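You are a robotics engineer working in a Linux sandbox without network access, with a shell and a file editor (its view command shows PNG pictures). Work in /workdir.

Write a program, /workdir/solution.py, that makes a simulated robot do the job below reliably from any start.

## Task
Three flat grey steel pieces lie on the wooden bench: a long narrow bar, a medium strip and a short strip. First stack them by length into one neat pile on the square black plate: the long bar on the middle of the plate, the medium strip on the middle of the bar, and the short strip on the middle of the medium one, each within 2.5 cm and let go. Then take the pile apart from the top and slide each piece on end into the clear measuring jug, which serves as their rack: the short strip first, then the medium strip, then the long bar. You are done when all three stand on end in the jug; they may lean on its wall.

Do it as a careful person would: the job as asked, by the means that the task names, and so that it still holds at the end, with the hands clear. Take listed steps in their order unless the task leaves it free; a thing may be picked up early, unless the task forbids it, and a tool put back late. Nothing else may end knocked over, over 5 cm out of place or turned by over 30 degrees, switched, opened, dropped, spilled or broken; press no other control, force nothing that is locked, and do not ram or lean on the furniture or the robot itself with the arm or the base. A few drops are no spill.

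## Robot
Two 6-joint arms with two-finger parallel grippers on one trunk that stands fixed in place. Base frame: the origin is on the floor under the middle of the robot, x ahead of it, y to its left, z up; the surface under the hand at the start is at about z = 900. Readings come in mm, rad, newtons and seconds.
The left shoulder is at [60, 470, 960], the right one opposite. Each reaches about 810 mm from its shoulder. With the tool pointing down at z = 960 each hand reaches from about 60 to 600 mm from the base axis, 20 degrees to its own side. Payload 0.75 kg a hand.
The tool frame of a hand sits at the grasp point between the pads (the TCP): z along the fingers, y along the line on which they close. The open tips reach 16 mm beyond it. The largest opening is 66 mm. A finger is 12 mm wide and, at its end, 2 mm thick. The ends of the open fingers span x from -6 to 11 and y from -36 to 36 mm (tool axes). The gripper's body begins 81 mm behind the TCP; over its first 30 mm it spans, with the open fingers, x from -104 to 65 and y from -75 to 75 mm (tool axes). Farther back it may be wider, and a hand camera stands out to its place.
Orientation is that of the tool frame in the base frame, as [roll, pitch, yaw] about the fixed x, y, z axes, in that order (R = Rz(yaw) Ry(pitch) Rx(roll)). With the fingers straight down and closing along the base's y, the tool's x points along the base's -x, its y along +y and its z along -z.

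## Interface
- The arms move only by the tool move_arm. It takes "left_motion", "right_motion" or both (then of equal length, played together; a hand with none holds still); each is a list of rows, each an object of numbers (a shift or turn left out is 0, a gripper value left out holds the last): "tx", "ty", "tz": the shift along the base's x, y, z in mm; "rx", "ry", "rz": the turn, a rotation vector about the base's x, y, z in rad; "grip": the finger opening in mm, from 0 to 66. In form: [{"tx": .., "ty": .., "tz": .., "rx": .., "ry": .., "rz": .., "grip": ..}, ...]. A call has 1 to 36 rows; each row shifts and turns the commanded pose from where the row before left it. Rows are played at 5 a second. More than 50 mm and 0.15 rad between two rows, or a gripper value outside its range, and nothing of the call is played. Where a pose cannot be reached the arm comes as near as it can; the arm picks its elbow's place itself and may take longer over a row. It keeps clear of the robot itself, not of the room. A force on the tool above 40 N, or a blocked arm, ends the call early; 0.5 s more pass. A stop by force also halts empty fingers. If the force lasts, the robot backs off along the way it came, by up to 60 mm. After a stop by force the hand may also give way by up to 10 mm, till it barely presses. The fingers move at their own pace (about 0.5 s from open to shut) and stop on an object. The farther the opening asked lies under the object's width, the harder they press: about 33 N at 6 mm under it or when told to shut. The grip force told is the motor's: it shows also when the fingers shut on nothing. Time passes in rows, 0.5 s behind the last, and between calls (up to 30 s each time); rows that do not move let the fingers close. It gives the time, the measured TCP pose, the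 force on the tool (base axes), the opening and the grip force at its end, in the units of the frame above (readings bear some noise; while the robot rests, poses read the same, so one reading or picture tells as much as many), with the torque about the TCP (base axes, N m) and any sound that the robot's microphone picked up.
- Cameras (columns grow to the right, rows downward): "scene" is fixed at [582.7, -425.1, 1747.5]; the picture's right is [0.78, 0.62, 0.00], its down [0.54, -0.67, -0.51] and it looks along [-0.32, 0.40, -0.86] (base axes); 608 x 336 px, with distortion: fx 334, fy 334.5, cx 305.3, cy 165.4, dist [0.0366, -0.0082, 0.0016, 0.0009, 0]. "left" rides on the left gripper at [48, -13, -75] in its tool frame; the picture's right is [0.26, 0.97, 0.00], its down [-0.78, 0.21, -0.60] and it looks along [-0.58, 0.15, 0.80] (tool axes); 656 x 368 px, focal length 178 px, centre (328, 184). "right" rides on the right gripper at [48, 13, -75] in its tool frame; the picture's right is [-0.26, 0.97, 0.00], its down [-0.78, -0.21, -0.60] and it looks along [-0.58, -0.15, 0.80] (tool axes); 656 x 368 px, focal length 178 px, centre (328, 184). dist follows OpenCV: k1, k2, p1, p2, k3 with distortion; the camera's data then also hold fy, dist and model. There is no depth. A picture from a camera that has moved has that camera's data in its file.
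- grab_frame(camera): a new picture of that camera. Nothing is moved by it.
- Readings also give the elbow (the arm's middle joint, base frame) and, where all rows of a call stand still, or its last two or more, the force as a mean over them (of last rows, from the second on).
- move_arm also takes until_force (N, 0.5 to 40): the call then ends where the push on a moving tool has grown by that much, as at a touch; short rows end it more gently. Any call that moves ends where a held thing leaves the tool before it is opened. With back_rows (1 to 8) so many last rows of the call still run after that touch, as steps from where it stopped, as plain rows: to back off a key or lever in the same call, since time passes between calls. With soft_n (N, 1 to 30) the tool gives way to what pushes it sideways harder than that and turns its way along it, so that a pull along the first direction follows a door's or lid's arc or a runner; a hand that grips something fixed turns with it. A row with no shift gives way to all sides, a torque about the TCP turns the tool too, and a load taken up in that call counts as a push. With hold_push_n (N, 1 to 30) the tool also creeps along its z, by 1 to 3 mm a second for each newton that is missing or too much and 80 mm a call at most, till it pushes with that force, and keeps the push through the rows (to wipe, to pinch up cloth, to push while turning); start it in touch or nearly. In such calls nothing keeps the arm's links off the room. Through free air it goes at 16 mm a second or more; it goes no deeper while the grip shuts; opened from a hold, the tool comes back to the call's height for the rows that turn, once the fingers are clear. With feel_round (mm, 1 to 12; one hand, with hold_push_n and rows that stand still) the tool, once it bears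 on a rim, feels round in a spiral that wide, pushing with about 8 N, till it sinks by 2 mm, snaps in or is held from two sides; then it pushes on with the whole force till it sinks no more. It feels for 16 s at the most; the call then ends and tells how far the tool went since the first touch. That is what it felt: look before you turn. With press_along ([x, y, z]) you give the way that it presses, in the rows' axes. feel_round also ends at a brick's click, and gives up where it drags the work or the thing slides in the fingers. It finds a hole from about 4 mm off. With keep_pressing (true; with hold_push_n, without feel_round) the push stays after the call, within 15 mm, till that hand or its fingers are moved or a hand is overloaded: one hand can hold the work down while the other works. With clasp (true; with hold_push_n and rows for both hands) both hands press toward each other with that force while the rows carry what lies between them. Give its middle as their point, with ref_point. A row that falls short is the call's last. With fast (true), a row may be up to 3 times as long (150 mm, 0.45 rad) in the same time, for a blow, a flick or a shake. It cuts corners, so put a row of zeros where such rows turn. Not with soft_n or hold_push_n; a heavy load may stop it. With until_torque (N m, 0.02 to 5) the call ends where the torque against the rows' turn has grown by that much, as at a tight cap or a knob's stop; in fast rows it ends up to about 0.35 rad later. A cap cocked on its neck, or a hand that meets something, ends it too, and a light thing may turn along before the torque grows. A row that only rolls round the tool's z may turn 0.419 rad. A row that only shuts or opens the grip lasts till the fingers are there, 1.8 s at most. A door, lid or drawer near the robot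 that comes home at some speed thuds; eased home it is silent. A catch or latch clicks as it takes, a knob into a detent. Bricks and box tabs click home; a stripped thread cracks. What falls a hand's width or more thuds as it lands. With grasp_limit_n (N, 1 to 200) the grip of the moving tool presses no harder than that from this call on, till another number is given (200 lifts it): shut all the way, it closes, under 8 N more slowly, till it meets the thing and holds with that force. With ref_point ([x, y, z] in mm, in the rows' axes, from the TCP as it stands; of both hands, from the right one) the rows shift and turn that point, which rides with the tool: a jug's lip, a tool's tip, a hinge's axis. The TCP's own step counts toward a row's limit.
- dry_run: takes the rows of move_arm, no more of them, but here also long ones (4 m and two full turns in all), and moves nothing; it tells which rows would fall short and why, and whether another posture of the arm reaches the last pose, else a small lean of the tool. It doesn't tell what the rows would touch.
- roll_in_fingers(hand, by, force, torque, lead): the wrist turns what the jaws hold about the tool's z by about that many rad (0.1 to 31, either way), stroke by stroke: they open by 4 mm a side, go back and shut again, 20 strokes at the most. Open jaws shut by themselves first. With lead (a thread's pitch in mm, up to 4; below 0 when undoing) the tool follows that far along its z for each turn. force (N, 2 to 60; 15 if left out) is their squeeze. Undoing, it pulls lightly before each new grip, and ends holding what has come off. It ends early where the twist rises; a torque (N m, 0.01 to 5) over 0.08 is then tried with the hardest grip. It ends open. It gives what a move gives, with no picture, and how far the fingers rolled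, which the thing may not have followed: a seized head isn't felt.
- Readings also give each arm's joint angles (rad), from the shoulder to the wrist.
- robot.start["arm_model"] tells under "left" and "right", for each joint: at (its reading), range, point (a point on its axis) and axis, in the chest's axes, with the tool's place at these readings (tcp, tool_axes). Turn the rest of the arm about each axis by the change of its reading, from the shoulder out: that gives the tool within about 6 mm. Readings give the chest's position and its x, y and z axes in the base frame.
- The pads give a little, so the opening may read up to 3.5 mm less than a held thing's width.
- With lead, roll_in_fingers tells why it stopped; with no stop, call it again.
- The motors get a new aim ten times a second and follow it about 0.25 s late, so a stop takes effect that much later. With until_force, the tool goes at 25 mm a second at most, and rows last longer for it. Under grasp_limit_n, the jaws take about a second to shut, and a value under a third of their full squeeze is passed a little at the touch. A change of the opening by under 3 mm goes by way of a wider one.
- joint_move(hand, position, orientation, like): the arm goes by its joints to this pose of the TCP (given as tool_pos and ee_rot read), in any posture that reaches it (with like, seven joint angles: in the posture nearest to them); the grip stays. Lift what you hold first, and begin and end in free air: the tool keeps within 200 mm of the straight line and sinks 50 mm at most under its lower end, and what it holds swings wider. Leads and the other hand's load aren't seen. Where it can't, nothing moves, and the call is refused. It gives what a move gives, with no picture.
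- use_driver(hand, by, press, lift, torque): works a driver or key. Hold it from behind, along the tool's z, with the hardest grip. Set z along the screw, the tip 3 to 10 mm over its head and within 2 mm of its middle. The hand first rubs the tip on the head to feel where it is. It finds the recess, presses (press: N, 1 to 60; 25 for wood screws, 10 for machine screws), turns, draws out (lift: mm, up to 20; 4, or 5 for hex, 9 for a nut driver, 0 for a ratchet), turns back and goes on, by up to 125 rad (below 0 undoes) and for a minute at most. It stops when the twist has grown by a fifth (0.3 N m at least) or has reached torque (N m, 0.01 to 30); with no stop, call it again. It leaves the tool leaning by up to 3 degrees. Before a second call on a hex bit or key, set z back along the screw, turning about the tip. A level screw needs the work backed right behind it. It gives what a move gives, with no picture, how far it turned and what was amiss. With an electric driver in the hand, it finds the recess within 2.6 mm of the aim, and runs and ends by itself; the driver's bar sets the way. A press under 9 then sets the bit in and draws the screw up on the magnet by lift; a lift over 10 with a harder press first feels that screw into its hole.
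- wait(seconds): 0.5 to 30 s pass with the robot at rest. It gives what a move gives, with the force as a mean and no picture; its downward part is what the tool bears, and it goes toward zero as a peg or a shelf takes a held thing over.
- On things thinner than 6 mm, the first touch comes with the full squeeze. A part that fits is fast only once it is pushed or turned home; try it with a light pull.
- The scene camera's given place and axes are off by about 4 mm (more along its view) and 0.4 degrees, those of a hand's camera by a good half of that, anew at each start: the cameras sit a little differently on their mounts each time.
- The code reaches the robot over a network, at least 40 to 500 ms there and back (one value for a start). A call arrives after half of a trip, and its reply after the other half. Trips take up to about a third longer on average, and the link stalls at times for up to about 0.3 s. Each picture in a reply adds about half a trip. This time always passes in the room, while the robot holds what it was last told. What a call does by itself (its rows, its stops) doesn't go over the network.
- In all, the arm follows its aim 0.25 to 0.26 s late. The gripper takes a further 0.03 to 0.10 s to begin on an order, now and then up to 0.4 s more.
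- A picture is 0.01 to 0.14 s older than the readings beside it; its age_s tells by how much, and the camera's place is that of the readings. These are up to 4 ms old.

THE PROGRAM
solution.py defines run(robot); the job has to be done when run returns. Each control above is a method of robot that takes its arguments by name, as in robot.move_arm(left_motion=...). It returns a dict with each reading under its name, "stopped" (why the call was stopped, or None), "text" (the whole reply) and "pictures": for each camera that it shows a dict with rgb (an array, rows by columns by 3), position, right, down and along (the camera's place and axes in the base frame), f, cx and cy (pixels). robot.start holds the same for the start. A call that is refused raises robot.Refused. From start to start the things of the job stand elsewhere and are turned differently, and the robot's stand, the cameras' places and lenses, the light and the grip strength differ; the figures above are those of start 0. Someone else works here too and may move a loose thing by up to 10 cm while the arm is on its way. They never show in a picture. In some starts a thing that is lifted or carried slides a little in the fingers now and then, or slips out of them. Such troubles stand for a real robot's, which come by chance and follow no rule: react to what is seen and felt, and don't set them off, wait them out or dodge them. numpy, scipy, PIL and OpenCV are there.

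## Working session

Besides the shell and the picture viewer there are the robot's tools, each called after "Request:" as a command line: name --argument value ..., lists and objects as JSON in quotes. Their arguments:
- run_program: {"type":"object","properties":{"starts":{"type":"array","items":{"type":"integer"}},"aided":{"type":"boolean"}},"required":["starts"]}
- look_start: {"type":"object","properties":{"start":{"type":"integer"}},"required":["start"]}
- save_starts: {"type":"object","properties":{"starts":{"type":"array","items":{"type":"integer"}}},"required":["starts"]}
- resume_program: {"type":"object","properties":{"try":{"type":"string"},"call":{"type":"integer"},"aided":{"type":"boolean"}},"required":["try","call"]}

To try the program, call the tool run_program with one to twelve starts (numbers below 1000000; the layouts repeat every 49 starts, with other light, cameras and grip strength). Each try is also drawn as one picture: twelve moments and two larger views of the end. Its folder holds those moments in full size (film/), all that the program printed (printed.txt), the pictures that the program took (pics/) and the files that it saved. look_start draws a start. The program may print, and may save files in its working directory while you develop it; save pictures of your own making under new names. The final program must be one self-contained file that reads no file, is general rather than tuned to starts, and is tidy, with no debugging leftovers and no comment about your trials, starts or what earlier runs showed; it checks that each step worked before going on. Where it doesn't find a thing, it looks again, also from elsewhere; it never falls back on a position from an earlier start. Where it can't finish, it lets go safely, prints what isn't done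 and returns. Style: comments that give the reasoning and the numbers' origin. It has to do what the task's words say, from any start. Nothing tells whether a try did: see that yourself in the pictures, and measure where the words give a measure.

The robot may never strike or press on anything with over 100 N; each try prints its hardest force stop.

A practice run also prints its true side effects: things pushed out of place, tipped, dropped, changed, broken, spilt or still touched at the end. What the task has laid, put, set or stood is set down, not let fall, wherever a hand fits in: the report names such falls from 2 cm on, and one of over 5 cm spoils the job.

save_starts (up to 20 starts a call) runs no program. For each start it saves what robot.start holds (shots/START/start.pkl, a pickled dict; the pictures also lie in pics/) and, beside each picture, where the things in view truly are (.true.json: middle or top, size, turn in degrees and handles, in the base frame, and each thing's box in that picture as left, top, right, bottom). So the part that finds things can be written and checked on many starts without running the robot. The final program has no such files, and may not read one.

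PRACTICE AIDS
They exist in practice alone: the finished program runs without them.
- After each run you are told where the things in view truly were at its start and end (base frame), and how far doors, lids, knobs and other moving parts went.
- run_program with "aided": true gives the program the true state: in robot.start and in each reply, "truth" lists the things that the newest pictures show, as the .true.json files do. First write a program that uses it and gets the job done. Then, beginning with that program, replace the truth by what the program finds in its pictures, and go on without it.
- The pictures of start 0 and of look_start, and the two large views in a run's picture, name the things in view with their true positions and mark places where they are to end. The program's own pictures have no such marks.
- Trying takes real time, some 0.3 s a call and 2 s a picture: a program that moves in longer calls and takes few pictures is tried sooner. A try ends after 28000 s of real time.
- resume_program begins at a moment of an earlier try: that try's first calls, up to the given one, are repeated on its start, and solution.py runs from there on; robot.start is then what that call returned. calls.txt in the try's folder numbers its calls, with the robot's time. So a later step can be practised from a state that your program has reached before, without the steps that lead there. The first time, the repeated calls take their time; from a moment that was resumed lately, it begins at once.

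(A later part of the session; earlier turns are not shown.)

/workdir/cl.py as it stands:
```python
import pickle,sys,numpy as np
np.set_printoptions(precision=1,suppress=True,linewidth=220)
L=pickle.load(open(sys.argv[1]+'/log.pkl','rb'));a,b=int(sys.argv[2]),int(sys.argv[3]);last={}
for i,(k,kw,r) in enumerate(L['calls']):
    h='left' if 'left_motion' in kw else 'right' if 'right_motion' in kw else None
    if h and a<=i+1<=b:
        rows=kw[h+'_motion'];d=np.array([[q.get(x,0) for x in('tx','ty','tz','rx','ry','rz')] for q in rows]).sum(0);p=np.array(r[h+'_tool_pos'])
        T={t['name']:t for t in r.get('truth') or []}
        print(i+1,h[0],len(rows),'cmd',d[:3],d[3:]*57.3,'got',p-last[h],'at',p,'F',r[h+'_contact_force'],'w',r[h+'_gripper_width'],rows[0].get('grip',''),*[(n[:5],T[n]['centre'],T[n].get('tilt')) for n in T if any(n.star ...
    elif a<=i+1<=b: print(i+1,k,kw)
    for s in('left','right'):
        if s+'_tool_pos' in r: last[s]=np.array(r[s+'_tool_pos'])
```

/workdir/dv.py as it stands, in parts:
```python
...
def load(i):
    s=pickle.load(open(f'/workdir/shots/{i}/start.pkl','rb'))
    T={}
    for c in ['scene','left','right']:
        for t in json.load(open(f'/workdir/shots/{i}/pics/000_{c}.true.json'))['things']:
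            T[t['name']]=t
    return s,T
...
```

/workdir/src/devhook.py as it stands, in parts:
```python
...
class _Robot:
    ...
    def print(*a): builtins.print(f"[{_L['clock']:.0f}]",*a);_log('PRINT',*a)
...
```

View /workdir/runs/011_start13/film.png

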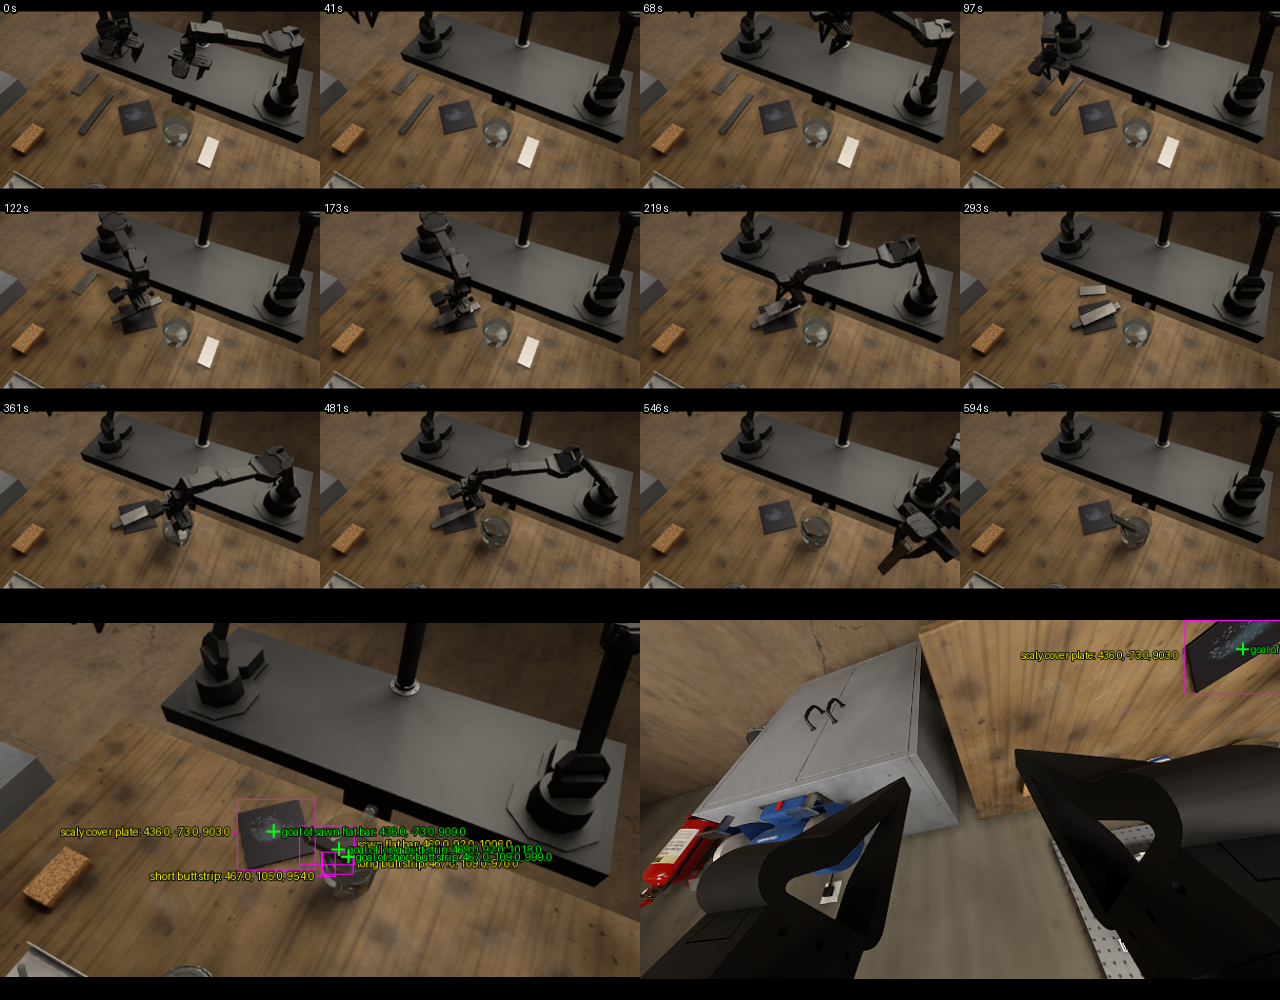

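```bash
cd /workdir; cut -c1-200 runs/011_start13/log.txt | tail -n +20 | grep -v "yt\[-0. 20.\]" | sed 's/np.float64//; s/pla\[.*H/H/'
```

```text
[ 40    82]   travel right [ 489. -240.  962.] yt[ 0. 10.] off [-0.6 -0.5 -0.7] room 219
[ 41    82]   look#7 right cam [3.3 1.8 0.1] conf f,med,pla lon=0.48/13 seen  H5 1.4s
[ 42    84] PRINT Trying again: the long bar does not lie as it did.
[ 42    84] free_hands 
[ 43    85]   grip (66.0,) -> 65.9
[ 44    86]   grip (66.0,) -> 65.7
[ 44    86] take_stock 
[ 48    92]   look#8 scene cam [-0.3 -0.4 -0. ] conf jug,lon,med,pla,sho lon=0.90/97 seen jug,lon,med,pla,sho pla[-2.2 -1.9 -0.3] med[-2.7 -1.3 -0.1] sho[-1.6 -0.7 -0.2] jug[-1.1 -1.1  0. ] lon[-3.4 -
[ 48    92] pick  right long bar 0.00 
[ 51    99]   travel right [ 392. -250.  962.] yt[-0. 10.] off [ 1.6 -0.  -0.1] room 232
[ 52    99]   look#9 right cam [-1.4 -0.1 -0.4] conf f,lon  seen lon H5 0.4s
[ 54   101]   grip ((46.0),) -> 45.8
[ 63   109]   lower -> 0.2 off [-0.3 -0.1  0.2]
[ 64   111]   grip (0, 200.0) -> 29.6
[ 66   114] put  right  ['plate']
[ 69   118]   travel right [430. -72. 968.] yt[-36.  10.] off [2.1 2.1 0.3] room 40 held err [-3.9  0.9  2.6] tilt 0 z [948.0, 958.0]
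[ 70   118]   look#10 right cam [ 0.5  0.8 -1. ] conf  pla=0.39/1 seen  H5 0.5s
[ 82   130]   lower -> 1.6 off [0.8 0.3 3.4] held err [-2.8  1.6  1.4] tilt 0 z [908.0, 918.0]
[ 82   130] let_go  right
[ 83   132]   grip (46,) -> 45.7
[ 86   137]   grip (66.0,) -> 65.4
[ 87   137]   look#11 right cam [-1.2  2.2  0.1] conf lon,pla  seen lon H5 0.3s
[ 87   137] pick  right medium strip 0.00 
[ 90   143]   travel right [ 366. -388.  961.] yt[ 0. 15.] off [-0.2 -0.5  0.4] room 377
[ 91   143]   look#12 right cam [-1.2 -0.5  1.8] conf f,med,pla  seen med H5 0.3s
[ 92   145]   grip ((66.0),) -> 65.4
[102   154]   lower -> 0.1 off [-0.3 -0.3  0.2]
[103   155]   grip (0, 200.0) -> 49.8
[105   158] put  right  ['plate', 'long bar']
[108   165]   travel right [428. -71. 977.] yt[-36.  15.] off [-0.6  1.1  0.6] room 40 held err [-4.6  2.   3.1] tilt 1 z [956.0, 965.0]
[109   165]   look#13 right cam [ 0.3 -0.1  0.1] conf  pla=0.31/1 lon=0.34/70 seen  H5 3.1s
[116   175]   lower -> 3.3 off [-0.3 -1.6  5.4] held err [-4.   3.6  3.4] tilt 0 z [918.0, 926.0]
[116   175] let_go  right
[117   176]   grip (66,) -> 66.0
[120   180]   grip (66.0,) -> 66.0
[121   180]   look#14 right cam [-0.7  2.2 -1.5] conf f,med,pla  seen med H5 0.4s
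[121   180]   relay? short strip ['60.37', 'left', '0.00', '[ 320.  -160.     2.1]']
[121   180] pick  left short strip 0.00 
[127   196]   travel left [413. 255. 949.] yt[-0. 45.] off [ 0.4 -1.  -0.1] room 30
[128   196]   look#15 left cam [0.2 0.  0.1] conf f,sho  seen sho H5 0.2s
[129   198]   grip ((66.0),) -> 65.9
[136   204]   lower -> 2.5 off [1.1 0.2 2.9]
[137   206]   grip (0, 200.0) -> 49.8
[139   208] put  left  ['plate', 'long bar', 'medium strip']
[142   219]   travel left [409. -60. 976.] yt[-36.  45.] off [-0.8 -0.2 -0.4] room 33 held err [-4.5  2.3 -0.3] tilt 0 z [956.0, 964.0]
[143   219]   look#16 left cam [-0.2 -0.2  0.4] conf  pla=0.27/1 lon=0.31/74 med=0.30/13 seen  H5 3.2s
[151   230]   lower -> 0.1 off [-0.3 -0.4 -0.1] held err [-5.3  2.4 -0.1] tilt 0 z [924.0, 932.0]
[151   230] let_go  left
[152   231]   grip (66,) -> 65.8
[155   234]   grip (66.0,) -> 65.8
[156   234]   look#17 left cam [-0.5  0.4  0.2] conf f,pla,sho  seen sho H5 0.3s
[156   234] racking left -42
[156   234] pick  left short strip -40.00
[158   238]   travel left [390. -46. 985.] yt[-36.  25.] off [ 0.8  0.7 -0.2] room 31
[159   238]   look#18 left cam [ 1.  -1.   0.1] conf f,jug,pla,sho  seen sho H5 0.2s
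[160   240]   grip (6,) -> 5.5
[167   246]   lower -> 2.0 off [0.1 0.2 2. ]
[169   249]   grip ((66.0),) -> 65.8
[173   253]   lower -> None off [-2.2  2.6 -1.8]
[174   255]   grip (0, 12.0) -> 50.1
[174   255] stand_up  left 0.35
[175   256] STOPPED stopped in row 3 (left hand): the force on the tool passed its limit at 40 N (the readings are from after the stop); the commanded pose is now the measured one
[176   258] PRINT Trying again: the left arm was stopped: stopped in row 3 (left hand): the force on the tool passed its limit at 40 N (the readings are from after the stop); the commanded pose is now
[176   258] free_hands 
[177   259] STOPPED stopped in row 4 (left hand): the force on the tool passed its limit at 40 N (the readings are from after the stop); the commanded pose is now the measured one
[178   261] PRINT Trying again: the left arm was stopped: stopped in row 4 (left hand): the force on the tool passed its limit at 40 N (the readings are from after the stop); the commanded pose is now
[178   261] free_hands 
[180   264] lay_down  left 
[180   264] put  left 
[183   268]   travel left [ 288. -105.  957.] yt[-60.  24.] off [-0.7 -2.4  0.6] room 112 held err [-3.9 -1.5 19.8] tilt 22 z [900.0, 952.0]
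[184   268]   look#19 left cam [-0.  -0.4  0.2] conf lon  seen  H5 0.3s
[192   276]   lower -> 4.0 off [-1.3  0.9  3.8] held err [-6.3  1.9  3.7] tilt 0 z [900.0, 908.0]
[192   276] let_go  left
[193   278]   grip (66,) -> 65.9
[196   282]   grip (66.0,) -> 65.9
[197   282]   look#20 left cam [-0.4 -0.   0.1] conf f,lon,pla,sho  seen sho H5 0.4s
[198   283]   grip (66.0,) -> 65.9
[199   284]   grip (66.0,) -> 66.0
[199   284] take_stock 
[203   293]   look#21 scene cam [ 0.3 -0.  -0.3] conf jug,lon,med,pla,sho med=0.74/11 seen jug,lon,med,pla,sho pla[-3.1  0.6 -0.3] jug[-2.2  1.5  0. ] lon[-4.1  0.9 -0. ] sho[-5.5  0.8  0.3] med[-3.8 
[203   293] racking left -42
[203   293] pick  left short strip -40.00
[206   304]   travel left [ 289. -107.  959.] yt[-60.  25.] off [ 2.6 -2.4 -0.7] room 110
[207   304]   look#22 left cam [-0.1  0.  -0.1] conf f,med,pla,sho  seen sho H4 0.3s
[210   307]   grip ((66.0),) -> 65.9
[218   314]   lower -> 1.4 off [-1.4  1.9  1.3]
[219   316]   grip (0, 12.0) -> 50.2
[219   316] stand_up  left 0.35
[224   321]   gauge#23 ok tilt 35 swing 20->18.7 ahead 42->49.0 above -4.1 true hang 16 err [-4.2  0.4 -0.6]
[225   323]   grip (0,) -> 49.9 held err [-4.7 -0.5  0.2] tilt 74 z [919.0, 1037.0]
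[225   323] slide_in  left -0.74
[229   334]   travel left [ 491.  286. 1073.] yt[-20.  10.] off [ 0.1 -0.8  0.3] room 85 held err [-2.4  0.7 -0.2] tilt 99 z [952.0, 1072.0]
[230   334]   gauge#24 ok tilt 10 swing 19->18.6 ahead 49->48.6 above -4.3 true hang -9 err [-2.3  1.2 -0.2]
[230   334]   look#25 left cam [0.1 1.8 1. ] conf jug  seen jug H4 0.3s
[233   341]   travel left [ 421.  141. 1194.] yt[-42.  35.] off [-2.1  2.1  3.9] room 33 held err [-3.   0.8  1.8] tilt 73 z [1076.0, 1193.0]
[234   341]   look#26 scene cam [-0.1  0.1 -0.3] conf jug,lon,med,pla  seen jug H5 0.2s
[235   341]   gauge#27 ok tilt 35 swing 19->18.6 ahead 49->48.7 above -4.3 true hang 17 err [-2.5  1.2  1.2]
[260   365]   lower -> 0.9 off [-4.3  4.7  8.3] held err [-4.6  2.6  0.9] tilt 96 z [911.0, 1032.0]
[260   365] leave_jug  left short strip
[261   366]   grip (56,) -> 55.9
[274   380]   grip (66.0,) -> 66.0
[275   380] pick  left medium strip -47.00
[278   388]   travel left [378. -31. 979.] yt[-36.  20.] off [ 1.5 -0.5  1.3] room 27
[279   388]   look#28 left cam [-0.1 -0.6 -1. ] conf f,lon,med,pla  seen med H5 0.2s
[280   389]   grip (6,) -> 6.1
[288   397]   lower -> 1.0 off [-0.8  0.5  1.2]
[291   401]   grip ((66.0),) -> 66.1
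[298   407]   lower -> None off [-1.2  1.3 -0.6]
[299   408]   grip (0, 14.0) -> 49.8
[299   408] stand_up  left 0.44
[304   414]   gauge#29 ok tilt 39 swing 24->29.3 ahead 51->53.8 above -2.5 true hang 10 err [-3.4  0.7  0.3]
[305   415]   grip (0,) -> 49.7 held err [-3.9  0.8  1. ] tilt 79 z [935.0, 1084.0]
[305   415] slide_in  left -0.74
[308   425]   travel left [ 536.  317. 1111.] yt[-42.  20.] off [-1.6  0.3  0.9] room 141 held err [-1.7  1.2  0.9] tilt 99 z [970.0, 1119.0]
[309   425]   gauge#30 ok tilt 20 swing 29->28.7 ahead 54->53.2 above -3.2 true hang -9 err [-2.   2.1  1. ]
[309   425]   look#31 left cam [-2.8  4.   0.2] conf jug  seen jug H5 0.3s
[313   433]   travel left [ 429.  134. 1216.] yt[-42.  37.] off [-0.3  1.1 -0.5] room 29 held err [-6.6  4.8  1.8] tilt 82 z [1072.0, 1222.0]
[314   433]   look#32 scene cam [-0.1  0.1 -0.3] conf jug,lon,pla  seen jug H6 0.2s
[315   433]   gauge#33 ok tilt 37 swing 29->28.9 ahead 53->53.6 above -2.7 true hang 8 err [-6.   5.   0.6]
[341   458]   lower -> 6.8 off [-3.2  2.1  8.7] held err [-1.  -0.2 -1.9] tilt 110 z [916.0, 1060.0]
[341   458] leave_jug  left medium strip
[342   460]   grip (56,) -> 55.9
[347   467]   grip (66.0,) -> 65.6
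[348   467] pick  left long bar -55.00
[351   474]   travel left [377. -34. 969.] yt[-36.  20.] off [-1.3  0.1 -0.2] room 31
[352   474]   look#34 left cam [ 2.9 -3.7  0.7] conf f,lon,pla  seen lon H6 0.3s
[355   478]   grip (6,) -> 5.1
[363   485]   lower -> 1.9 off [-1.3  1.   1.8]
[365   488]   grip ((46.0),) -> 45.7
[370   492]   lower -> None off [-1.1  1.7 -0.7]
[371   494]   grip (0, 15.0) -> 30.1
[371   494] stand_up  left 0.35
[376   500]   gauge#35 ok tilt 35 swing 20->29.2 ahead 58->61.3 above -2.5 true hang 6 err [-4.   1.5  0.3]
[377   502]   grip (0,) -> 29.7 held err [-3.9  1.1  0.8] tilt 84 z [927.0, 1146.0]
[377   502] slide_in  left -0.74
[381   508]   travel left [ 219.   17. 1168.] yt[-42.  20.] off [ 1.6 -0.9  1.1] room 146 held err [-4.7  0.1  0.5] tilt 98 z [985.0, 1204.0]
[382   508]   gauge#36 ok tilt 20 swing 29->28.5 ahead 61->61.5 above -2.6 true hang -8 err [-3.8  1.1 -0.5]
[382   508]   look#37 left cam [-2.2  2.7 -1.5] conf jug  seen jug H6 0.1s
[385   515]   travel left [ 411.  150. 1255.] yt[-42.  42.] off [-0.9  0.7 -0.9] room 28 held err [-6.1  3.5 -0. ] tilt 77 z [1073.0, 1290.0]
[386   515]   look#38 scene cam [-0.1  0.1 -0.2] conf jug,pla  seen jug H5 0.1s
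[387   515]   gauge#39 ok tilt 42 swing 29->28.4 ahead 62->61.4 above -2.5 true hang 13 err [-5.4  3.8 -0.3]
[408   535]   lower -> 20.1 off [ 0.1  0.9 19.7] held err [-4.1  1.8  0.2] tilt 86 z [923.0, 1143.0]
[415   548]   travel left [ 512.  401. 1147.] yt[-42.  30.] off [-0.3  1.2  2. ] room 211 held err [-3.1  4.  -0.5] tilt 90 z [964.0, 1184.0]
[416   548]   gauge#40 ok tilt 30 swing 28->29.9 ahead 61->59.3 above -2.4 true hang 0 err [-3.9  5.5  1.4]
[416   548]   look#41 left cam [ 0.2 -1.   1.8] conf jug  seen jug H4 0.2s
[419   556]   travel left [ 411.  150. 1253.] yt[-42.  43.] off [-0.8  1.5 -0.3] room 29 held err [-6.2  2.2  4.7] tilt 77 z [1069.0, 1286.0]
[420   556]   look#42 scene cam [-0.2  0.1 -0.1] conf jug,pla  seen jug H7 0.1s
[421   556]   gauge#43 ok tilt 43 swing 30->30.1 ahead 59->61.3 above -2.2 true hang 13 err [-4.5  1.8  2.1]
[444   578]   lower -> 14.7 off [-2.6  2.1 14.4] held err [-5.5  1.9  1.7] tilt 85 z [916.0, 1136.0]
[444   578] leave_jug  left long bar
[445   580]   grip (50,) -> 49.5
[450   588]   grip (66.0,) -> 66.1
[454   594] PRINT Done: the pile was built, and all three pieces stand in the jug.
```

```bash
cd /workdir; python cl.py runs/011_start13 166 180 short | cut -c1-220; python - <<'EOF'
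import pickle,numpy as np
np.set_printoptions(precision=1,suppress=True,linewidth=200)
for r in ('011_start13','011_start0'):
    L=pickle.load(open(f'runs/{r}/log.pkl','rb'));last={}
    for i,(k,kw,rep) in enumerate(L['calls']):
        for t in rep.get('truth') or []:
            if t['name'] in('sawn flat bar','long butt strip','short butt strip','water jug') and k=='grab_frame':
                v=(t['centre'],t['yaw'],t.get('tilt'),t.get('foot_top_z'))
                if i>255 and last.get(t['name'])!=v and t['centre'][2]<1030: print(r,i+1,t['name'],v)
                last[t['name']]=v
EOF
```

```text
166 l 1 cmd [ 0.9 -0.  -5. ] [ 0.1  0.  -0.1] got [ 0.4 -0.4 -0.2] at [408.2 -62.5 951.6] F [-14.4, 25.4, -2.7] w 5.6  ('short', [443.0, -83.0, 928.0], 0)
167 l 1 cmd [0.  0.  5.6] [0. 0. 0.] got [0.  0.3 0. ] at [408.2 -62.2 951.6] F [-15.6, 27.6, -6.9] w 5.5  ('short', [443.0, -83.0, 928.0], 0)
168 l 5 cmd [-15.4  10.5  48. ] [-1.  -0.5 -0. ] got [-13.5   6.2  25.8] at [394.7 -56.  977.4] F [17.0, -28.9, 4.5] w 5.5  ('short', [443.0, -83.0, 928.0], 0)
169 l 1 cmd [0 0 0] [0. 0. 0.] got [-0.9  1.6 -0.1] at [393.8 -54.4 977.3] F [3.9, -7.4, -4.6] w 65.8 66.0 ('short', [443.0, -83.0, 928.0], 0)
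170 l 1 cmd [ 7.9 -0.5 -9.9] [-1.3 -0.2 -0.4] got [ 5.7 -0.9 -9.8] at [399.5 -55.3 967.5] F [17.1, -30.9, 3.6] w 65.8  ('short', [443.0, -83.0, 928.0], 0)
171 l 1 cmd [  6.5  -6.1 -28.3] [1.4 0.2 0.6] got [ 4.5 -2.7 -6.7] at [404.  -58.  960.8] F [-15.0, 25.4, -4.5] w 65.8  ('short', [443.0, -83.0, 928.0], 0)
172 l 1 cmd [  0.8  -3.1 -10.1] [ 0.3  0.7 -0.5] got [ 1.2 -5.  -9.7] at [405.2 -63.  951.1] F [-16.3, 27.8, -6.4] w 65.8  ('short', [443.0, -83.0, 928.0], 0)
173 l 1 cmd [0.8 4.9 8.2] [-0.3 -0.6  0.8] got [ 0.7  3.3 -8.6] at [405.9 -59.7 942.5] F [15.1, -27.0, 4.3] w 65.8  ('short', [443.0, -83.0, 928.0], 0)
174 l 1 cmd [0 0 0] [0. 0. 0.] got [-0.6  0.6 -2.7] at [405.3 -59.1 939.8] F [13.8, -26.0, 2.8] w 50.1 0.0 ('short', [443.0, -82.0, 928.0], 0)
175 l 3 cmd [-4.6  0.1 46.2] [-3.  -2.5 -0.2] got [-0.6  0.   2.5] at [404.7 -59.1 942.3] F [6.3, -13.1, 6.3] w 50.1  ('short', [443.0, -82.0, 929.0], 1)
176 wait {'seconds': 1}
177 l 4 cmd [-13.1  13.8  47.1] [-0.6 -0.7  0.1] got [-8.3 10.   1.5] at [396.6 -49.3 943.4] F [-8.6, 13.1, -4.1] w 50.1  ('short', [435.0, -71.0, 929.0], 1)
178 wait {'seconds': 1}
179 l 4 cmd [-13.1  12.7  47. ] [-0.7 -0.5  0.1] got [-8.9  9.  22.7] at [387.9 -40.6 966.1] F [17.3, -29.7, -0.3] w 50.0  ('short', [426.0, -61.0, 942.0], 13)
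180 l 2 cmd [-5.2  0.2 21.4] [-1.3 -0.7 -0.7] got [-5.8  1.6 18.9] at [382.1 -39.  985. ] F [9.6, -17.2, -4.4] w 50.0  ('short', [418.0, -59.0, 953.0], 24)
011_start13 275 short butt strip ([459.0, 110.0, 951.0], -40.0, 133, [904.0, 998.0])
011_start13 275 water jug ([441.0, 112.0, 972.0], 178.0, 0, [900.0, 1045.0])
011_start13 304 long butt strip ([412.0, -54.0, 1006.0], 146.0, 80, [932.0, 1081.0])
011_start13 348 long butt strip ([462.0, 109.0, 976.0], -39.0, 125, [912.0, 1041.0])
011_start13 348 short butt strip ([461.0, 108.0, 952.0], -43.0, 131, [904.0, 1000.0])
011_start13 348 water jug ([442.0, 112.0, 972.0], 178.0, 0, [900.0, 1045.0])
011_start13 416 long butt strip ([462.0, 109.0, 976.0], -39.0, 125, [911.0, 1041.0])
011_start13 451 sawn flat bar ([469.0, 92.0, 1006.0], -49.0, 124, [912.0, 1101.0])
011_start13 451 long butt strip ([467.0, 109.0, 970.0], -34.0, 124, [904.0, 1035.0])
011_start13 451 short butt strip ([467.0, 105.0, 954.0], -43.0, 127, [904.0, 1005.0])
011_start13 451 water jug ([444.0, 110.0, 972.0], 177.0, 0, [900.0, 1045.0])
011_start0 261 short butt strip ([529.0, -69.0, 938.0], 90.0, 2, [932.0, 944.0])
011_start0 276 short butt strip ([531.0, -37.0, 904.0], 90.0, 0, [900.0, 908.0])
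011_start0 302 short butt strip ([366.0, -140.0, 965.0], 0.0, 0, [960.0, 969.0])
011_start0 316 short butt strip ([390.0, -141.0, 928.0], -1.0, 0, [924.0, 932.0])
011_start0 344 short butt strip ([417.0, -141.0, 1005.0], -2.0, 68, [948.0, 1062.0])
011_start0 346 short butt strip ([419.0, -139.0, 1006.0], 0.0, 67, [949.0, 1063.0])
011_start0 394 short butt strip ([364.0, 74.0, 951.0], -96.0, 132, [904.0, 998.0])
011_start0 394 water jug ([350.0, 59.0, 972.0], -136.0, 0, [900.0, 1045.0])
011_start0 422 sawn flat bar ([390.0, -137.0, 911.0], 180.0, 0, [906.0, 916.0])
011_start0 422 long butt strip ([425.0, -138.0, 1012.0], 179.0, 71, [940.0, 1084.0])
011_start0 475 long butt strip ([367.0, 76.0, 969.0], 66.0, 125, [904.0, 1034.0])
011_start0 475 short butt strip ([372.0, 78.0, 953.0], -105.0, 129, [904.0, 1002.0])
011_start0 475 water jug ([351.0, 61.0, 972.0], -136.0, 0, [900.0, 1045.0])
011_start0 561 sawn flat bar ([337.0, 27.0, 1014.0], -118.0, 86, [904.0, 1124.0])
011_start0 561 long butt strip ([369.0, 73.0, 970.0], 61.0, 122, [904.0, 1035.0])
011_start0 561 short butt strip ([373.0, 80.0, 956.0], -105.0, 124, [904.0, 1008.0])
011_start0 561 water jug ([350.0, 58.0, 972.0], -137.0, 0, [900.0, 1045.0])
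```

```bash
cd /workdir; cut -c1-200 runs/011_start0/log.txt | tail -n +14 | grep -v "yt\[-\?0. 20.\]" | sed 's/np.float64//; s/pla\[.*H/H/' | grep -v "grip (66\|grip ((66"
```

```text
[ 29    62]   travel left [ 347.  106. 1121.] yt[-53.  10.] off [-0.5  2.   1.1] room 60
[ 30    62]   look#5 left cam [0.2 0.4 0.3] conf f,jug,med,pla,sho  seen jug H29 0.4s
[ 33    67]   travel left [ 470.  293. 1186.] yt[-53.  20.] off [-1.6  0.4  3.6] room 189
[ 34    67]   look#6 left cam [1.  1.1 0.9] conf f,jug,lon,pla  seen jug H26 0.4s
[ 37    74]   travel left [ 134.   41. 1186.] yt[-53.  20.] off [ 1.2 -1.4  1.7] room 161
[ 38    74]   look#7 left cam [-1.7  1.5 -0.7] conf f,jug,lon,med,pla,sho  seen jug H3 0.6s
[ 38    74] pick  right long bar 0.00 
[ 44    90]   travel right [ 335. -248.  962.] yt[-0. 10.] off [2.3 1.9 0.9] room 141
[ 45    90]   look#8 right cam [-4.7  0.2 -0.8] conf lon,med,pla  seen lon H3 0.4s
[ 47    93]   grip ((46.0),) -> 45.9
[ 56   103]   lower -> 0.5 off [-0.5  0.1  0.6]
[ 57   104]   grip (0, 200.0) -> 29.8
[ 59   107] put  right  ['plate']
[ 62   112]   travel right [ 385. -138.  968.] yt[-0. 10.] off [-0.2  1.8 -1.1] room 31 held err [ 0.4 -1.1  0.3] tilt 0 z [949.0, 959.0]
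[ 63   112]   look#9 right cam [-0.6  0.4  0.9] conf med,pla  seen pla H3 0.2s
[ 72   122]   lower -> 0.9 off [ 0.1 -0.4  1. ] held err [ 0.3 -1.3  1. ] tilt 0 z [906.0, 916.0]
[ 72   122] let_go  right
[ 73   123]   grip (46,) -> 45.5
[ 77   128]   look#10 right cam [-0.1 -0.3  0.1] conf f,lon,med,pla  seen lon H3 0.3s
[ 77   128] pick  right medium strip 0.00 
[ 80   133]   travel right [ 463. -310.  962.] yt[ 0. 10.] off [ 1.  -0.4 -4.5] room 211
[ 81   133]   look#11 right cam [ 2.1  0.6 -1.1] conf f,med  seen med H3 0.3s
[ 94   148]   lower -> -0.5 off [ 0.1  0.1 -0.3]
[ 95   150]   grip (0, 200.0) -> 49.7
[ 97   153] put  right  ['plate', 'long bar']
[100   158]   travel right [ 385. -138.  978.] yt[ 0. 10.] off [0.3 1.5 1.1] room 33 held err [-0.4 -1.3  0.4] tilt 0 z [961.0, 970.0]
[101   158]   look#12 right cam [-1.5 -2.   1.9] conf  pla=0.30/1 lon=0.35/95 seen  H3 2.6s
[110   171]   lower -> 2.2 off [ 0.1 -2.4  2.5] held err [-2.1 -2.   2.5] tilt 0 z [916.0, 925.0]
[110   171] let_go  right
[115   176]   look#13 right cam [-0.5 -0.3 -0.3] conf f,med,pla  seen med H3 0.3s
[115   176]   relay? short strip ['266.89', 'left', '-40.00', '[470.   80.    1.6]']
[115   176] pick  left short strip -40.00
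[121   195]   travel left [338. 269. 962.] yt[ 0. 10.] off [1.4 2.1 1.2] room 54
[122   195]   look#14 left cam [ 0.9 -2.  -0.7] conf f,sho  seen sho H3 0.2s
[132   207]   lower -> 1.1 off [-0.4 -0.5  1.6]
[133   209]   grip (0, 12.0) -> 49.8
[133   209] stand_up  left 0.17
[139   217]   gauge#15 ok tilt 25 swing 10->6.6 ahead 41->46.3 above -2.3 true hang 18 err [-0.   1.5 -0.9]
[140   219]   grip (0,) -> 49.6 held err [ 0.7  0.5 -1.2] tilt 72 z [925.0, 1042.0]
[140   219] lay_down  left [[470.   80.    1.6]]
[151   235]   travel left [ 470.   45. 1064.] yt[-90.  22.] off [-7.9  4.6 -7.3] room 13 held err [-2.4 -0.8 -1.3] tilt 75 z [939.0, 1058.0]
[156   241] STOPPED stopped in row 1 (left hand): the force on the tool passed its limit at 40 N (the readings are from after the stop); the commanded pose is now the measured one
[157   243] PRINT Trying again: the left arm was stopped: stopped in row 1 (left hand): the force on the tool passed its limit at 40 N (the readings are from after the stop); the commanded pose is now
[157   243] free_hands 
[159   246] lay_down  left 
[162   253]   travel left [ 453.  140. 1064.] yt[-120.   22.] off [-0.6 -0.5  3.5] room 30 held err [-3.5 -0.7 -1.5] tilt 75 z [951.0, 1069.0]
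[175   267]   lower -> -2.2 off [-1.   0.5  0.4] held err [-3.1 -1.2 -1.6] tilt 75 z [903.0, 1021.0]
[176   269]   grip (0, 12.0) -> 49.7 held err [-2.9 -0.7 -1. ] tilt 75 z [904.0, 1023.0]
[186   281]   lower -> 2.1 off [-3.3 -3.8  2.6] held err [ 17.   34.7 -43.7] tilt 1 z [900.0, 909.0]
[186   281] let_go  left
[191   286]   look#16 left cam [ 1.6 -0.2  0.9] conf f,jug,pla,sho  seen sho H3 0.4s
[193   289] take_stock 
[197   297]   look#17 scene cam [ 0.1 -0.5 -0.7] conf jug,lon,med,pla,sho  seen jug,lon,med,pla,sho pla[-1.1 -2.2  0.1] jug[-1.2 -0.4 -0. ] lon[-0.7 -1.  -0. ] med[-1.1 -2.3 -0. ] sho[-2.1  0.2  0.7] 
[197   297]   relay? short strip ['85.54', 'left', '0.00', '[530.  -10.    1.6]']
[197   297] pick  left short strip 0.00 
[200   308]   travel left [487. 201. 949.] yt[-120.   45.] off [ 1.9 -0.4 -0.4] room 97
[201   308]   look#18 left cam [ 0.   0.3 -0.2] conf f,pla,sho  seen sho H2 0.2s
[211   319]   lower -> 1.7 off [1.9 1.5 1.9]
[212   321]   grip (0, 200.0) -> 49.7
[214   324] lay_down  left [[530.  -10.    1.6]]
[214   324] put  left 
[218   331]   travel left [530.  29. 950.] yt[-90.  45.] off [2.  1.9 1.9] room 37 held err [ 0.1 -0.3  4.8] tilt 1 z [929.0, 938.0]
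[219   331]   look#19 left cam [-0.6  1.  -1.2] conf lon,pla  seen  H2 0.2s
[228   341]   lower -> 2.9 off [3.5 0.  5.6] held err [-0.3  0.9  2.7] tilt 0 z [903.0, 911.0]
[228   341] let_go  left
[233   346]   look#20 left cam [0.1 0.5 0.9] conf f,lon,pla,sho  seen sho H2 0.5s
[233   346] pick  right short strip 0.00 
[239   364]   travel right [534. -43. 952.] yt[90. 40.] off [1.6 1.2 1.4] room 116
[240   364]   look#21 right cam [ 1.5  4.2 -1.3] conf f,sho  seen sho H2 0.3s
[253   379]   lower -> 0.8 off [ 0.4 -0.5  0.9]
[254   381]   grip (0, 200.0) -> 49.7
[255   383] STOPPED stopped in row 4 (right hand): the force on the tool passed its limit at 40 N (the readings are from after the stop); the commanded pose is now the measured one
[256   385] PRINT Trying again: the right arm was stopped: stopped in row 4 (right hand): the force on the tool passed its limit at 40 N (the readings are from after the stop); the commanded pose is n
[256   385] free_hands 
[259   389] lay_down  right 
[259   389] put  right 
[260   390]   travel right [530. -74. 953.] yt[90. 40.] off [0.2 0.3 0.3] room 113 held err [ 0.1  0.5 -0.1] tilt 2 z [932.0, 945.0]
[261   390]   look#22 right cam [-0.3 -1.5 -0.8] conf   seen  H2 0.2s
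[271   401]   lower -> 0.6 off [1.  2.2 3.8] held err [-0.1 -0.8 -0.2] tilt 1 z [903.0, 914.0]
[271   401] let_go  right
[276   407]   look#23 right cam [ 0.5 -0.3  0.4] conf f,sho  seen sho H2 0.2s
[277   408] take_stock 
[281   416]   look#24 scene cam [ 0.2 -0.4 -0.5] conf jug,lon,med,pla,sho  seen jug,lon,med,pla,sho pla[-0.7 -2.   0. ] jug[-0.9 -0.4 -0. ] lon[-0.6 -0.8 -0.1] med[-0.9 -1.9 -0. ] sho[-1.  -1.1  0.3] 
[281   416] pick  right short strip 0.00 
[284   425]   travel right [530. -67. 955.] yt[90. 35.] off [-0.3  1.  -0.4] room 121
[285   425]   look#25 right cam [ 0.1 -0.3  0.4] conf f,sho  seen sho H2 0.4s
[295   436]   lower -> 0.7 off [ 1.4 -0.5  0.8]
[296   438]   grip (0, 200.0) -> 49.5
[298   441] put  right  ['plate', 'long bar', 'medium strip']
[301   448]   travel right [ 362. -140.  979.] yt[-0. 35.] off [-0.3 -0.7  4.8] room 56 held err [-0.8 -0.6  4.7] tilt 0 z [960.0, 969.0]
[302   448]   look#26 right cam [-0.6 -0.9  0.2] conf  pla=0.32/1 lon=0.36/71 med=0.35/48 seen  H2 5.5s
[311   464]   lower -> 5.0 off [-2.5 -2.1  4.9] held err [-1.4 -2.3  4.9] tilt 0 z [924.0, 932.0]
[311   464] let_go  right
[316   470]   look#27 right cam [-1.5 -1.   0.8] conf f,pla,sho  seen sho H2 0.6s
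[316   470] racking right 61
[316   470] pick  right short strip -40.00
[319   476]   travel right [ 345. -141.  988.] yt[-0. 10.] off [ 0.4  0.7 -0.7] room 61
[320   476]   look#28 right cam [-0.2 -0.2  0.5] conf f,lon,pla,sho  seen sho H2 0.6s
[321   478]   grip (6,) -> 5.6
[329   487]   lower -> 1.2 off [-0.5 -0.8  1.4]
[338   497]   lower -> None off [ 0.4 -1.4 -0. ]
[339   500]   grip (0, 12.0) -> 49.7
[339   500] stand_up  right 0.61
[344   507]   gauge#29 ok tilt 50 swing 35->28.0 ahead 39->44.5 above -3.6 true hang 22 err [ 0.4 -2.1  1.5]
[346   509]   gauge#30 ok tilt 57 swing 42->33.8 ahead 44->44.8 above -3.8 true hang 23 err [-0.6 -2.4  2. ]
[347   511]   grip (0,) -> 49.6 held err [-0.5 -1.9  1.8] tilt 68 z [949.0, 1064.0]
[347   511] slide_in  right 1.07
[350   519]   travel right [ 148.   70. 1096.] yt[61. 30.] off [-0.  -0.2 -1. ] room 114 held err [-0.9  1.1 -1.2] tilt 95 z [977.0, 1098.0]
[351   519]   gauge#31 ok tilt 30 swing 34->35.0 ahead 45->45.0 above -3.4 true hang -5 err [-2.6 -0.8 -0.5]
[351   519]   look#32 right cam [-2.3  1.   0.7] conf jug,pla  seen jug H2 0.4s
[354   527]   travel right [ 347.   48. 1192.] yt[61. 43.] off [-1.4 -0.8  0.5] room 30 held err [-3.1  0.3  0.9] tilt 82 z [1074.0, 1194.0]
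[355   527]   look#33 scene cam [-0.1 -0.1 -0. ] conf jug,lon,med,pla  seen jug H2 0.3s
[356   527]   gauge#34 ok tilt 43 swing 35->34.9 ahead 45->44.9 above -3.8 true hang 8 err [-4.1 -0.4  1.8]
[380   554]   lower -> 5.4 off [-1.7 -5.5  5.2] held err [-4.8 -2.8  4.8] tilt 95 z [904.0, 1024.0]
[380   554] leave_jug  right short strip
[381   556]   grip (56,) -> 55.6
[394   572] pick  right medium strip -47.00
[397   579]   travel right [ 339. -140.  980.] yt[-0. 10.] off [-2.8  0.1  1.2] room 56
[398   579]   look#35 right cam [ 1.7 -0.9  0. ] conf f,lon,med,pla  seen med H2 0.3s
[399   581]   grip (6,) -> 7.2
[407   590]   lower -> 1.1 off [-0.8 -0.6  1.5]
[416   600]   lower -> None off [-0.2 -0.1 -0.1]
[417   602]   grip (0, 14.0) -> 50.0
[417   602] stand_up  right 0.79
[422   608]   gauge#36 ok tilt 60 swing 44->39.9 ahead 47->50.4 above -2.5 true hang 19 err [-0.2 -2.1  2.3]
[423   610]   grip (0,) -> 49.6 held err [-0.5 -1.5  1.3] tilt 71 z [941.0, 1085.0]
[423   610] slide_in  right 1.07
[426   618]   travel right [ 149.   70. 1096.] yt[61. 30.] off [-2.3  0.1  2.9] room 115 held err [-1.6  0.5 -1.1] tilt 101 z [962.0, 1111.0]
[427   618]   gauge#37 ok tilt 30 swing 40->39.0 ahead 50->50.2 above -4.3 true hang -11 err [-3.8 -1.2 -0. ]
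[427   618]   look#38 right cam [-2.   0.2  0.6] conf jug,pla  seen jug H1 0.3s
[430   626]   travel right [ 346.   45. 1212.] yt[61. 47.] off [-1.   2.2  1.9] room 31 held err [-4.   0.2  1.1] tilt 84 z [1075.0, 1225.0]
[431   626]   look#39 scene cam [-0.2  0.1 -0.3] conf jug,lon,pla  seen jug H1 0.2s
[432   626]   gauge#40 ok tilt 47 swing 39->40.9 ahead 50->52.0 above -2.3 true hang 6 err [-4.4 -0.3  0.6]
[460   658]   lower -> 2.8 off [-0.8 -1.9  3.3] held err [-0.   5.2 -3.2] tilt 112 z [913.0, 1056.0]
[460   658] leave_jug  right medium strip
[461   659]   grip (56,) -> 55.6
[475   676] pick  right long bar -55.00
[478   683]   travel right [ 328. -138.  970.] yt[-0. 10.] off [-0.5 -2.  -3.1] room 56
[479   683]   look#41 right cam [ 1.7  1.4 -1.7] conf f,lon,pla  seen lon H1 0.2s
[481   686]   grip (6,) -> 5.3
[490   696]   lower -> -0.3 off [-1.6 -2.3 -0.1]
[492   699]   grip ((46.0),) -> 45.7
[498   705]   lower -> None off [-0.4 -0.4  0.4]
[499   707]   grip (0, 15.0) -> 29.8
[499   707] stand_up  right 0.44
[505   715]   gauge#42 ok tilt 40 swing 25->27.6 ahead 56->60.7 above -4.2 true hang 12 err [ 0.8 -0.4  1.9]
[506   716]   grip (0,) -> 29.9 held err [-0.2 -0.5  0.9] tilt 77 z [932.0, 1149.0]
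[506   716] slide_in  right 1.07
[509   724]   travel right [  88.   55. 1147.] yt[61. 30.] off [-0.7 -0.2  1.1] room 182 held err [-2.   1.5 -1.3] tilt 88 z [965.0, 1185.0]
[510   724]   gauge#43 ok tilt 30 swing 28->27.8 ahead 61->65.5 above -4.1 true hang 2 err [-3.7  1.2 -5.6]
[510   724]   look#44 right cam [-1.3 -1.4  0.6] conf pla jug=0.70/7 seen jug H1 0.1s
[514   734]   travel right [ 322.    4. 1252.] yt[61. 49.] off [-0.1 -0.5  0.9] room 29 held err [-1.4  1.6 -3.7] tilt 68 z [1078.0, 1286.0]
[515   734]   look#45 scene cam [ 0.1  0.  -0.2] conf jug,pla  seen jug H1 0.1s
[516   734]   gauge#46 ok tilt 49 swing 28->27.6 ahead 66->65.5 above -4.3 true hang 22 err [-2.4  0.8 -2.1]
[548   769]   lower -> -3.9 off [-2.4 -3.5 -3. ] held err [-1.4  0.9 -4.6] tilt 86 z [905.0, 1125.0]
[548   769] leave_jug  right long bar
[549   770]   grip (50,) -> 50.2
[564   794] PRINT Done: the pile was built, and all three pieces stand in the jug.
```

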